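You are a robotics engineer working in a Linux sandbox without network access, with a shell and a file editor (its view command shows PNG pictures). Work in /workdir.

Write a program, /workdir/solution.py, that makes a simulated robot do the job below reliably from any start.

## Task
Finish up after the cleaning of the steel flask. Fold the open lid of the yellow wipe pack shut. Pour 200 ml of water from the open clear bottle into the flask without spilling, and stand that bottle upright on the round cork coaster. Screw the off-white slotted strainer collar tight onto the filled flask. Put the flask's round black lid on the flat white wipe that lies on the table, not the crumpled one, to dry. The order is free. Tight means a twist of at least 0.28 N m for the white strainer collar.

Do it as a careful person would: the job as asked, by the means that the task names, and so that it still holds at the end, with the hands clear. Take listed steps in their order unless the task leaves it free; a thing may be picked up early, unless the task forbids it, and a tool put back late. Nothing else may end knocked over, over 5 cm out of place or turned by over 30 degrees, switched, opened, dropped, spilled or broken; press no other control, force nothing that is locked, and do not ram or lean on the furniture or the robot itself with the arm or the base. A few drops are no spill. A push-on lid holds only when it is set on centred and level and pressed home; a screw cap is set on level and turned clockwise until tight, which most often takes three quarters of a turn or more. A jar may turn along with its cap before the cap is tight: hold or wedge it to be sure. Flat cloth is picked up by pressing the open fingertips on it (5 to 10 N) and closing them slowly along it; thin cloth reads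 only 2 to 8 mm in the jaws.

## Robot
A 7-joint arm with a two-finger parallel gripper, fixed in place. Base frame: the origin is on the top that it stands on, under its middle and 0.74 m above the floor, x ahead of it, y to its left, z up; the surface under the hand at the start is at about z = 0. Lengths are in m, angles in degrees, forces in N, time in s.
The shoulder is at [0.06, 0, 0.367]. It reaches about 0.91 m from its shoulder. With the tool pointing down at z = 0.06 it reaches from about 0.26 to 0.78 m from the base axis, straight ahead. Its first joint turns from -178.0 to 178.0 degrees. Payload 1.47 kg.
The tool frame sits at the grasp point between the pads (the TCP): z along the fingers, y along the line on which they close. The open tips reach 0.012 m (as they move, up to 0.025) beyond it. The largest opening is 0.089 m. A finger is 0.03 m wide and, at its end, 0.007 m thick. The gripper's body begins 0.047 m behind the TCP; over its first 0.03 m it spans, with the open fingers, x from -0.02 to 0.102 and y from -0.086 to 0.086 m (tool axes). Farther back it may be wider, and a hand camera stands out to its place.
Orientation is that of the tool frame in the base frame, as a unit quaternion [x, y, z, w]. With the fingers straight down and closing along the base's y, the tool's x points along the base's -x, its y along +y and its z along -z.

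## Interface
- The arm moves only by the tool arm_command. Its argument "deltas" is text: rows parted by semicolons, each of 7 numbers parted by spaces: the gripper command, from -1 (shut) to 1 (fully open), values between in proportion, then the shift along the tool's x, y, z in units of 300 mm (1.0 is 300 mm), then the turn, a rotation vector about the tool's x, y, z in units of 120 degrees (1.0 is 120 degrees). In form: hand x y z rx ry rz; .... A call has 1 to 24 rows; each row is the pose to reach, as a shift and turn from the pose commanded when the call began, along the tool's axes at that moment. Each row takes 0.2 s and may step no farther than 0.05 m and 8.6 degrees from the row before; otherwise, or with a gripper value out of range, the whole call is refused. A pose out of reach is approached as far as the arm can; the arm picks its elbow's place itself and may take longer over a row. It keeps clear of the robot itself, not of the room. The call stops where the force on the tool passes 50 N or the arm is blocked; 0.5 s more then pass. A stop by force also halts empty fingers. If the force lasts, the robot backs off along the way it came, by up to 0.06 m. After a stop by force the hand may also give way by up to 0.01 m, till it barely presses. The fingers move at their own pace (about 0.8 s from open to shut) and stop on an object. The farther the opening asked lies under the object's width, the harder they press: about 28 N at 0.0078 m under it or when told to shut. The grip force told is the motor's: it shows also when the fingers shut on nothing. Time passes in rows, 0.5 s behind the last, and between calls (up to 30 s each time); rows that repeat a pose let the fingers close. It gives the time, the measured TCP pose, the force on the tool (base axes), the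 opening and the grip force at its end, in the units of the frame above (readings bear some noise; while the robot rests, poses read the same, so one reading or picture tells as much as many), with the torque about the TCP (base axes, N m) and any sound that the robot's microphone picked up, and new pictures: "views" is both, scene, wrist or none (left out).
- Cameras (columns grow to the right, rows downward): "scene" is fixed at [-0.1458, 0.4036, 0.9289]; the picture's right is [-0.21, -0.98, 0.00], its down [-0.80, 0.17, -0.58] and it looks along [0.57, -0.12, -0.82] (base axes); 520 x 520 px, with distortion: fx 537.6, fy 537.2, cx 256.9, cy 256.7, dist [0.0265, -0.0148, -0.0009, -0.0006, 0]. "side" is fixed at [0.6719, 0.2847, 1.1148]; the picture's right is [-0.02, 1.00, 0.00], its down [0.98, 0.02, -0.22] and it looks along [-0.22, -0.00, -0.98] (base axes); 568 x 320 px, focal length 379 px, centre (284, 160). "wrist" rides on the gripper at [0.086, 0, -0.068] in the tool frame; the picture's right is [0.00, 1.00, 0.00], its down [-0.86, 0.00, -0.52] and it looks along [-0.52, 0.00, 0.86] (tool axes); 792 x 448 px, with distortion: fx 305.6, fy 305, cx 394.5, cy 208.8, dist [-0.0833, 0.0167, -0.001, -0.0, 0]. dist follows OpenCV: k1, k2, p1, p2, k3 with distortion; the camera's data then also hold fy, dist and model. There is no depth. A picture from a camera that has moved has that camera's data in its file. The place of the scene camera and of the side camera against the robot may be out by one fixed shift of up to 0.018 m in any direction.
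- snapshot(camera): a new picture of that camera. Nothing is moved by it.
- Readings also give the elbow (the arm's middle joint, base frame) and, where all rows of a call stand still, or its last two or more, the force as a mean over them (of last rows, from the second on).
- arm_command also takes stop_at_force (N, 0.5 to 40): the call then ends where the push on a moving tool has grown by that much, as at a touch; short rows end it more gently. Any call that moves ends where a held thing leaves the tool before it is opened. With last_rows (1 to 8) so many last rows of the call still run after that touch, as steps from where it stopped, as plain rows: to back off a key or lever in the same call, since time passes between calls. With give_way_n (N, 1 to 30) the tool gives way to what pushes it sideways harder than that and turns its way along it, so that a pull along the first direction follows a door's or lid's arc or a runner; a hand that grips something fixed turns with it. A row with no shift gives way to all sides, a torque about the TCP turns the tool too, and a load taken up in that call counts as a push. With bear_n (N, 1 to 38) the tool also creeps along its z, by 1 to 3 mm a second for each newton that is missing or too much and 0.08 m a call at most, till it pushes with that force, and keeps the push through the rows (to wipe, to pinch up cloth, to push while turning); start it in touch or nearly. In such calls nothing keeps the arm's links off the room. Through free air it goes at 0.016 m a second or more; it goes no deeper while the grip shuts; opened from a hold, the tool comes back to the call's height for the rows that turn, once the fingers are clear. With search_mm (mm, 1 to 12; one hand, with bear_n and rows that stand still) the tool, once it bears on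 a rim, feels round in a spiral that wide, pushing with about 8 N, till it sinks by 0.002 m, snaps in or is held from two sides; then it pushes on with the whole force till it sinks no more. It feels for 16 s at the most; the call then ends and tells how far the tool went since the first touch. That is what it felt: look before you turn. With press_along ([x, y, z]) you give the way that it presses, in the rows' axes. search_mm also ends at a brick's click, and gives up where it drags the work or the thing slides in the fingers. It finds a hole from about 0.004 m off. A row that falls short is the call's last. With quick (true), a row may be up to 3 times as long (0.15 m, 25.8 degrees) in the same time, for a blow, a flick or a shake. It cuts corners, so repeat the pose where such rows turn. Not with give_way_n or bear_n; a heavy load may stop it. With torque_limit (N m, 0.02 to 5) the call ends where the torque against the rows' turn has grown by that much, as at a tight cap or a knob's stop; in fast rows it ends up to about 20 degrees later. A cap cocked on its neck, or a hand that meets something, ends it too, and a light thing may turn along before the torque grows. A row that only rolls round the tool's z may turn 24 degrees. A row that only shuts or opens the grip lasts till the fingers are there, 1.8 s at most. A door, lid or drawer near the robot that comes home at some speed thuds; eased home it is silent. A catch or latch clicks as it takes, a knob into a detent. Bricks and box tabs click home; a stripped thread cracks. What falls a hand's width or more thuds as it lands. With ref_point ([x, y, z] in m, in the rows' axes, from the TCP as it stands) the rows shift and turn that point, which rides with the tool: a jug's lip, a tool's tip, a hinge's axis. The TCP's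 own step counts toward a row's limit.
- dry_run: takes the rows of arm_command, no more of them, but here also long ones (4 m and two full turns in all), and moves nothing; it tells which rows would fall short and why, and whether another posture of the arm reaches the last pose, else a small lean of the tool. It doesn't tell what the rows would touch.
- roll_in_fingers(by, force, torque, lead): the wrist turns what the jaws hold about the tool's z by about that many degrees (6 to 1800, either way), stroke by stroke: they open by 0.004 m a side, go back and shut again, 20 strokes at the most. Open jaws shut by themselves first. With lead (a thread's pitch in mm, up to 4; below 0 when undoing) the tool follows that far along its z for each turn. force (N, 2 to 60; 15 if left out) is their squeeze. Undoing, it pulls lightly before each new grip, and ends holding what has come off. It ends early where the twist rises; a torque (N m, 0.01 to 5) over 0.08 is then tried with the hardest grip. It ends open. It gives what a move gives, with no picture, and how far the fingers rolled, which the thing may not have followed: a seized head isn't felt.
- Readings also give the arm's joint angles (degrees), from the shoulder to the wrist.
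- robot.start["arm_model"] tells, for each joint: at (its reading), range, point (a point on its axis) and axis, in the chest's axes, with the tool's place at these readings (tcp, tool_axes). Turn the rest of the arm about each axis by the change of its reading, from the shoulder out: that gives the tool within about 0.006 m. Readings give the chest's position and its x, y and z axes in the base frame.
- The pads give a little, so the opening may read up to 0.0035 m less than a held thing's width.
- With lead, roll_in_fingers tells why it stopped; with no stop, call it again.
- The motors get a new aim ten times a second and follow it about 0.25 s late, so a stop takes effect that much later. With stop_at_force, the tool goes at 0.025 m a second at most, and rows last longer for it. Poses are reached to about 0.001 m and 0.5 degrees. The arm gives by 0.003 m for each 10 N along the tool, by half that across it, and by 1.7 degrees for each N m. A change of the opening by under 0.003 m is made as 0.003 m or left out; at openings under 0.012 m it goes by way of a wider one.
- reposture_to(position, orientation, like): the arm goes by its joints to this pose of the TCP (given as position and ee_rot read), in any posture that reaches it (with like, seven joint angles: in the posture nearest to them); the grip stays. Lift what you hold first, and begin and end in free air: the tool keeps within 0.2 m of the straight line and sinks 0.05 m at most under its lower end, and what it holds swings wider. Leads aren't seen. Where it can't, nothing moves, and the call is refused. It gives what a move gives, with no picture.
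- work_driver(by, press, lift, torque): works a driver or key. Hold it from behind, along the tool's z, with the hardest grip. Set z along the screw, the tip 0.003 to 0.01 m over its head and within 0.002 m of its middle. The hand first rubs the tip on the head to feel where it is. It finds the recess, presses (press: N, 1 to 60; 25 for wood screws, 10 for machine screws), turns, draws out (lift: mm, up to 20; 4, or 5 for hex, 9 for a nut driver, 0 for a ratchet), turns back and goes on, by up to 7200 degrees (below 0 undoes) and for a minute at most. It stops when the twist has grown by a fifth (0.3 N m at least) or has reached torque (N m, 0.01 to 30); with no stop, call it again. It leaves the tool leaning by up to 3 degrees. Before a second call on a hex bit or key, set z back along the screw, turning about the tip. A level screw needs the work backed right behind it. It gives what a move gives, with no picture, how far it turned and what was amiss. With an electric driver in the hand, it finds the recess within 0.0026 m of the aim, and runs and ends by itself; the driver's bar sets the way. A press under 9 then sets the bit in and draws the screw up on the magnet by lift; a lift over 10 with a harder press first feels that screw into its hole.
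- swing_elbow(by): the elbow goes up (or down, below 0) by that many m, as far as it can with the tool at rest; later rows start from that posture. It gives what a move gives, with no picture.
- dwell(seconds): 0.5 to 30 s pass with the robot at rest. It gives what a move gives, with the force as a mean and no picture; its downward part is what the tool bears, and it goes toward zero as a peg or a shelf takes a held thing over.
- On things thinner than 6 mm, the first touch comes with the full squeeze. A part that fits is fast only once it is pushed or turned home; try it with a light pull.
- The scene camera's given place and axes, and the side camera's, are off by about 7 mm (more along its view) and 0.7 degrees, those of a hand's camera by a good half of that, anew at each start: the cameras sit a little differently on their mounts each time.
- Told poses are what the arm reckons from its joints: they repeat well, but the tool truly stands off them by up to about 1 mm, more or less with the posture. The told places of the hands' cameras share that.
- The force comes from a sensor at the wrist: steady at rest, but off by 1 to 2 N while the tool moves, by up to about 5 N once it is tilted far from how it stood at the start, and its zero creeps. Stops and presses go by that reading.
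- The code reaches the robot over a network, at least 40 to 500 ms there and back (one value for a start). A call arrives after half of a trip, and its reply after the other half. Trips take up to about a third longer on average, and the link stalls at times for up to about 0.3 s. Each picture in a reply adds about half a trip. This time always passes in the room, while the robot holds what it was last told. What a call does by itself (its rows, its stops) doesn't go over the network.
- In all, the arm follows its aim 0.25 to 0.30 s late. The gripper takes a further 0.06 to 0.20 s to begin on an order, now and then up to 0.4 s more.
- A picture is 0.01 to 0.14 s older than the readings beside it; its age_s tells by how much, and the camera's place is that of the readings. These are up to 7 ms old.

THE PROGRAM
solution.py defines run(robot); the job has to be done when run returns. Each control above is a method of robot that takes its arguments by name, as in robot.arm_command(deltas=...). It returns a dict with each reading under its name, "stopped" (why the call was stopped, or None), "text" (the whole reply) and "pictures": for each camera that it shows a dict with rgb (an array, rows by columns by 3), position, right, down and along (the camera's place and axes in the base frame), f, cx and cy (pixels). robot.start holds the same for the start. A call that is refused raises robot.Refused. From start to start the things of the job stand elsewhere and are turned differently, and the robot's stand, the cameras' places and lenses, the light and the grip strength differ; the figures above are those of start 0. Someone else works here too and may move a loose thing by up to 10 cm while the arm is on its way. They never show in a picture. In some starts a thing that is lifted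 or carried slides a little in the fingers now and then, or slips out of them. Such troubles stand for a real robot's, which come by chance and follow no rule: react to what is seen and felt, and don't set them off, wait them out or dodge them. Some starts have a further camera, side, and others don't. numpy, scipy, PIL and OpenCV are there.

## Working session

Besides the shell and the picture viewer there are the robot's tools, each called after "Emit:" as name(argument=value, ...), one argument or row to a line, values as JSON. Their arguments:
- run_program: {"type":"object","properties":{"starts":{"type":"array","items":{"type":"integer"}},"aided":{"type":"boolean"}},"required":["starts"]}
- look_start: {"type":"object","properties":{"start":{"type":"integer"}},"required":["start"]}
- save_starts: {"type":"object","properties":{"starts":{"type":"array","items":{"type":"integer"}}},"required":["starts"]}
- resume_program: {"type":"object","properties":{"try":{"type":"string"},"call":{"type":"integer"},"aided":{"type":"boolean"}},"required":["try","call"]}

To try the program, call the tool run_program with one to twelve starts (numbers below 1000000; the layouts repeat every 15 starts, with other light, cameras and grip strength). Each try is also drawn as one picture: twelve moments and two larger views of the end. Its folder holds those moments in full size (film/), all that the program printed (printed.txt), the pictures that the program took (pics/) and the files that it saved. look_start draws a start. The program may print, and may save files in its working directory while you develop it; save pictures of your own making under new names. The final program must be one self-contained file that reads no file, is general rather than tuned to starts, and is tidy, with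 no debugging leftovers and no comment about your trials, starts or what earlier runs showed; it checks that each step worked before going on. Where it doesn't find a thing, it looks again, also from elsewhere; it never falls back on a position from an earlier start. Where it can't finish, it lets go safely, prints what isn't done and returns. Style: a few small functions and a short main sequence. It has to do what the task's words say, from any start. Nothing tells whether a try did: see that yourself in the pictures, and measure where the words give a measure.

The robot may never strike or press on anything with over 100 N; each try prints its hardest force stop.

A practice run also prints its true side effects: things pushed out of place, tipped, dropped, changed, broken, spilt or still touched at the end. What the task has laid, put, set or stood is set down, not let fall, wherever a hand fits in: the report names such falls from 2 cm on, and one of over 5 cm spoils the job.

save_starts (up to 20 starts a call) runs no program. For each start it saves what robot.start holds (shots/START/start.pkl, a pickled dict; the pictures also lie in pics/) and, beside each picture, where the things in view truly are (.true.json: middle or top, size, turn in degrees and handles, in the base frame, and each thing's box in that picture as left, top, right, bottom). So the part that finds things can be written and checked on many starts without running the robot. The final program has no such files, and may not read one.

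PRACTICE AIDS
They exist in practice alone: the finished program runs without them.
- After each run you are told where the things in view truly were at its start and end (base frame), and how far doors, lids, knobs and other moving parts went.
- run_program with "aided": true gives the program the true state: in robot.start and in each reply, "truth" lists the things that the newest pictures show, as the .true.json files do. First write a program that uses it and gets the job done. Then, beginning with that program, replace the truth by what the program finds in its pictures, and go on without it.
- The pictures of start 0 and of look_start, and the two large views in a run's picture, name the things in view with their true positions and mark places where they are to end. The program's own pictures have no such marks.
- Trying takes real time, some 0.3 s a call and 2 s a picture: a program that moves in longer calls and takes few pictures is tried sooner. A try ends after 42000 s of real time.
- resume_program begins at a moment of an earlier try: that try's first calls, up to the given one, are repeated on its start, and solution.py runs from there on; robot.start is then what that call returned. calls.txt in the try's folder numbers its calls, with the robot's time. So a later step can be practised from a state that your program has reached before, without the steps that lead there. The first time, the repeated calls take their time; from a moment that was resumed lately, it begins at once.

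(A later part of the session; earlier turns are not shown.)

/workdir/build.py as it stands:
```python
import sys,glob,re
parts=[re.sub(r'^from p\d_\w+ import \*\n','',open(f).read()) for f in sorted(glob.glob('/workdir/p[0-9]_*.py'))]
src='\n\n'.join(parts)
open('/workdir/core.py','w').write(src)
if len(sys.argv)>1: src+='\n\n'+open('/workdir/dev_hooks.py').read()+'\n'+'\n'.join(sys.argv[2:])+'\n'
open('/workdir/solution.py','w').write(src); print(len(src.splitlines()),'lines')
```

View /workdir/v/sil6.png

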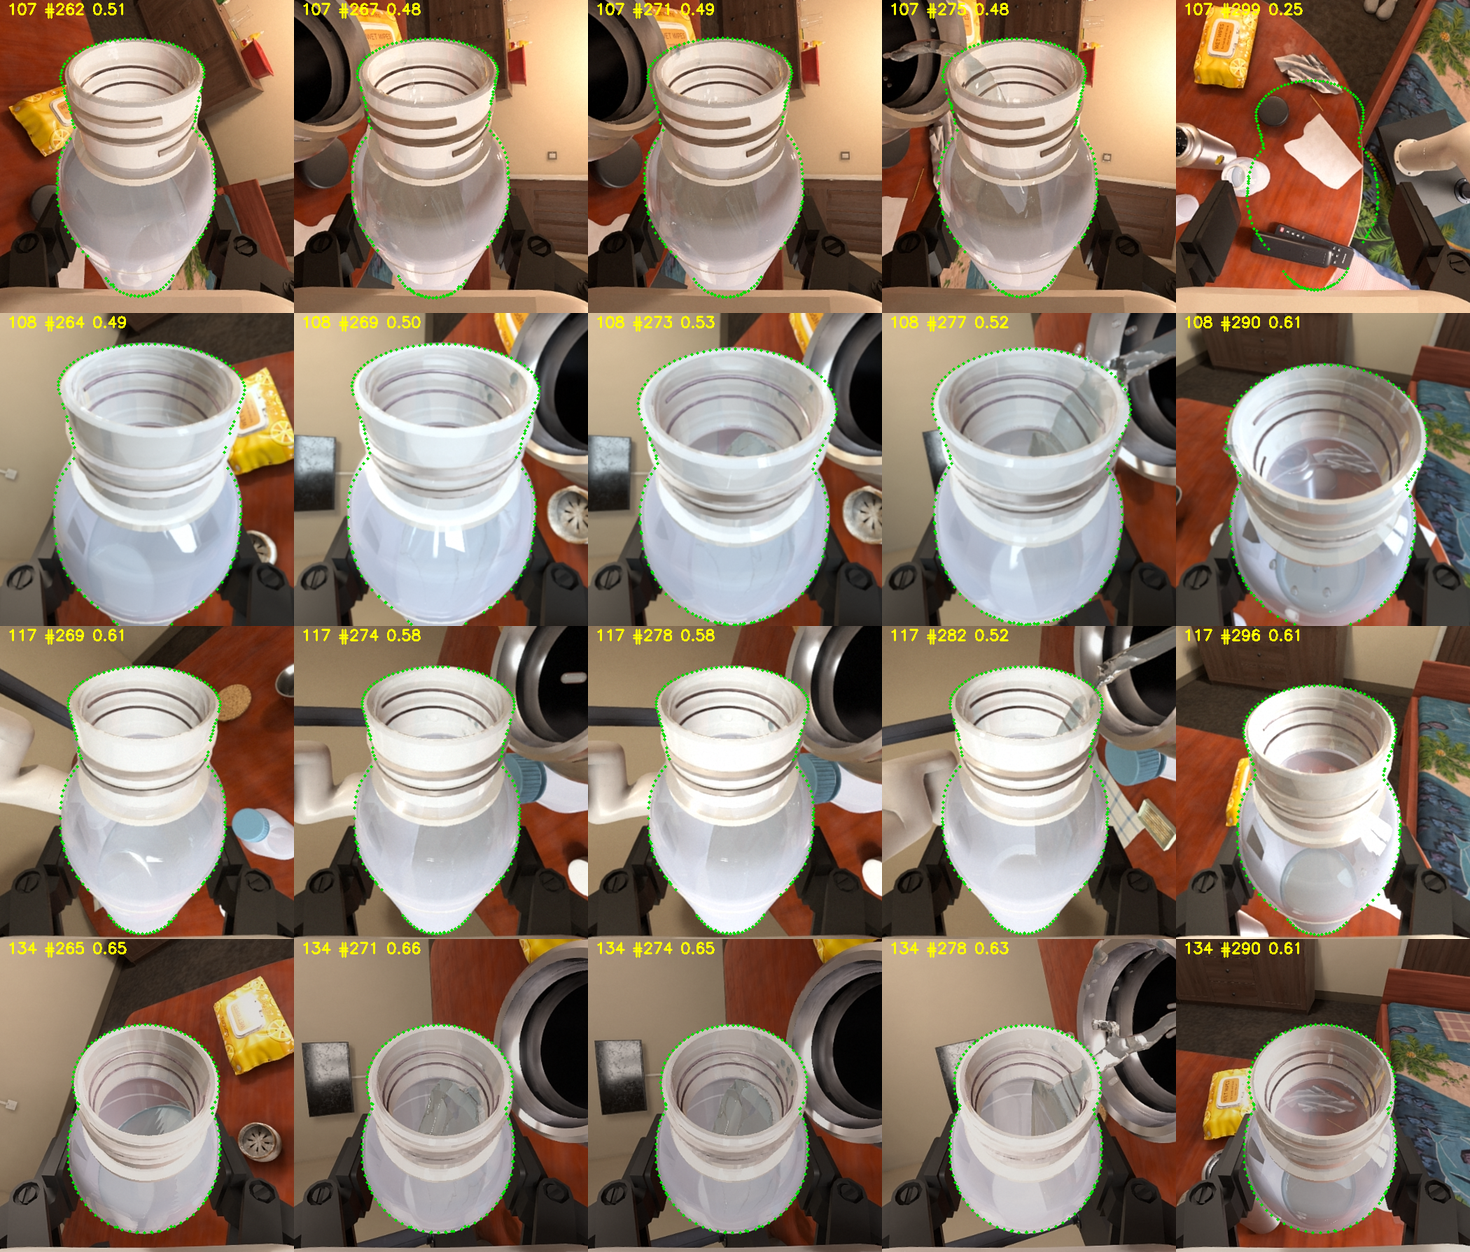

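```bash
cd /workdir && python3 build.py && python3 lint.py; python3 t_final.py | tail -3; diff solution.py old/v038/solution.py; awk 'length>120' solution.py | wc -l; mkdir -p old/v039 && cp p[0-9]_*.py solution.py old/v039/
```

```text
1431 lines
unused top run
unused def run
['pour 200 ml into the flask', 'stand the bottle on the coaster', 'set the collar on the flask', 'screw the collar tight']
0.5609590805234279
[0.00380701 0.00117956 0.        ]
631c631
< # The rings that shape a held thing's outline, from the top down, as (height, radius).
---
> # The rings that shape a held thing's outline, as (height, radius); the first two are the edges of its rim.
633,635c633,634
<     "bottle": ((0.179, 0.018), (0.176, 0.018), (0.173, 0.018), (0.17, 0.018), (0.166, 0.0183), (0.162, 0.0183),
<                (0.157, 0.0183), (0.141, 0.0298), (0.135, 0.0316), (0.128, 0.0336), (0.121, 0.0347), (0.11, 0.0347),
<                (0.012, 0.034), (0.004, 0.033), (0.0, 0.0315)),
---
>     "bottle": ((0.179, 0.016), (0.179, 0.018), (0.141, 0.0298), (0.135, 0.0316), (0.128, 0.0336), (0.121, 0.0347),
>                (0.11, 0.0347), (0.012, 0.034), (0.004, 0.033), (0.0, 0.0315)),
648c647
< LIKELY_SLIDE = np.array([0.008, 0.0015, 0.012, 4.5])
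---
> LIKELY_SLIDE = np.array([0.008, 0.0015, 0.007, 4.0])
701,704c700
<     """Points on a round thing's silhouette, in its own frame, and their normals in the picture.
< 
<     The collar's rim counts all round; the bottle's does not, as its thread looks much the same.
<     """
---
>     """Points on a round thing's silhouette and rim, in its own frame, and the normals of those lines in the picture."""
706,712c702,706
<     pixels, solid = np.float32(view.pixels(apply(pose, rings))), np.zeros(view.clear.shape, np.uint8)
<     for ring in range(len(PROFILES[name]) - 1):
<         cv2.fillConvexPoly(solid, cv2.convexHull(np.int32(pixels[:, ring:ring + 2].reshape(-1, 2).round())), 1)
<     shown = cv2.remap(cv2.erode(solid, None), pixels, None, cv2.INTER_NEAREST, borderValue=1) == 0
<     shown[:, :2] |= name == "collar"
<     normals = (np.roll(pixels, 1, 0) - np.roll(pixels, -1, 0))[shown][:, ::-1] * (1, -1)
<     return rings[shown], normals / np.linalg.norm(normals, axis=1, keepdims=True)
---
>     pixels = view.pixels(apply(pose, rings))
>     normals = (np.roll(pixels, 1, 0) - np.roll(pixels, -1, 0))[..., ::-1] * (1, -1)
>     shown = np.zeros(rings.shape[:2], bool)
>     shown[:, :2] = shown.flat[cv2.convexHull(np.float32(pixels.reshape(-1, 2)), returnPoints=False)] = True
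>     return rings[shown], normals[shown] / np.linalg.norm(normals[shown], axis=1, keepdims=True)
877,878c871,872
< WEIGHT_LEFT_AT_TILT = ((70, 98), (84, 96), (106, 94), (158, 90), (222, 86),
<                        (291, 82), (360, 78), (421, 74), (462, 70), (509, 62))
---
> WEIGHT_LEFT_AT_TILT = ((68, 98), (82, 96), (104, 94), (156, 90), (220, 86),
>                        (289, 82), (358, 78), (419, 74), (460, 70), (507, 62))
0
```

```bash
cd /workdir && ls && wc -l solution.py && diff solution.py old/v039/solution.py && echo same
```

```text
__pycache__
base.py
build.py
core.py
data.py
dev_exp.py
dev_hooks.py
dev_res.py
dev_tilt.py
devtools.py
fitik.py
handview.py
kin.py
lint.py
liq.py
lv.py
lv_data.py
mont.py
old
old_see.py
ortho.py
p1_motion.py
p2_plan.py
p3_arm.py
p4_see.py
p5_find.py
p6_moves.py
p7_job.py
pics
plate.py
plot.py
replay.py
runs
shots
showlog.py
solution.py
spheres.py
start0
t_106.py
t_107.py
t_109.py
t_109b.py
t_147.py
t_bundle.py
t_bundle2.py
t_cal.py
t_cal2.py
t_cf.py
t_close.py
t_comp.py
t_cov.py
t_cp.py
t_dbg.py
t_dose.py
t_f.py
t_final.py
t_first.py
t_flap.py
t_geo.py
t_h.py
t_h2.py
t_held.py
t_j.py
t_jump.py
t_jump2.py
t_l.py
t_lay.py
t_lid.py
t_lid2.py
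t_m.py
t_m106.py
t_mask.py
t_moved.py
t_o.py
t_pc.py
t_plan.py
t_pp.py
t_prof.py
t_r.py
t_replay.py
t_riv.py
t_sc.py
t_sil0.py
t_sil1.py
t_sil2.py
t_sil3.py
t_sil4.py
t_sil5.py
t_sil6.py
t_sl.py
t_table.py
t_wipe.py
t_wipe2.py
truth.py
v
1431 solution.py
same
```

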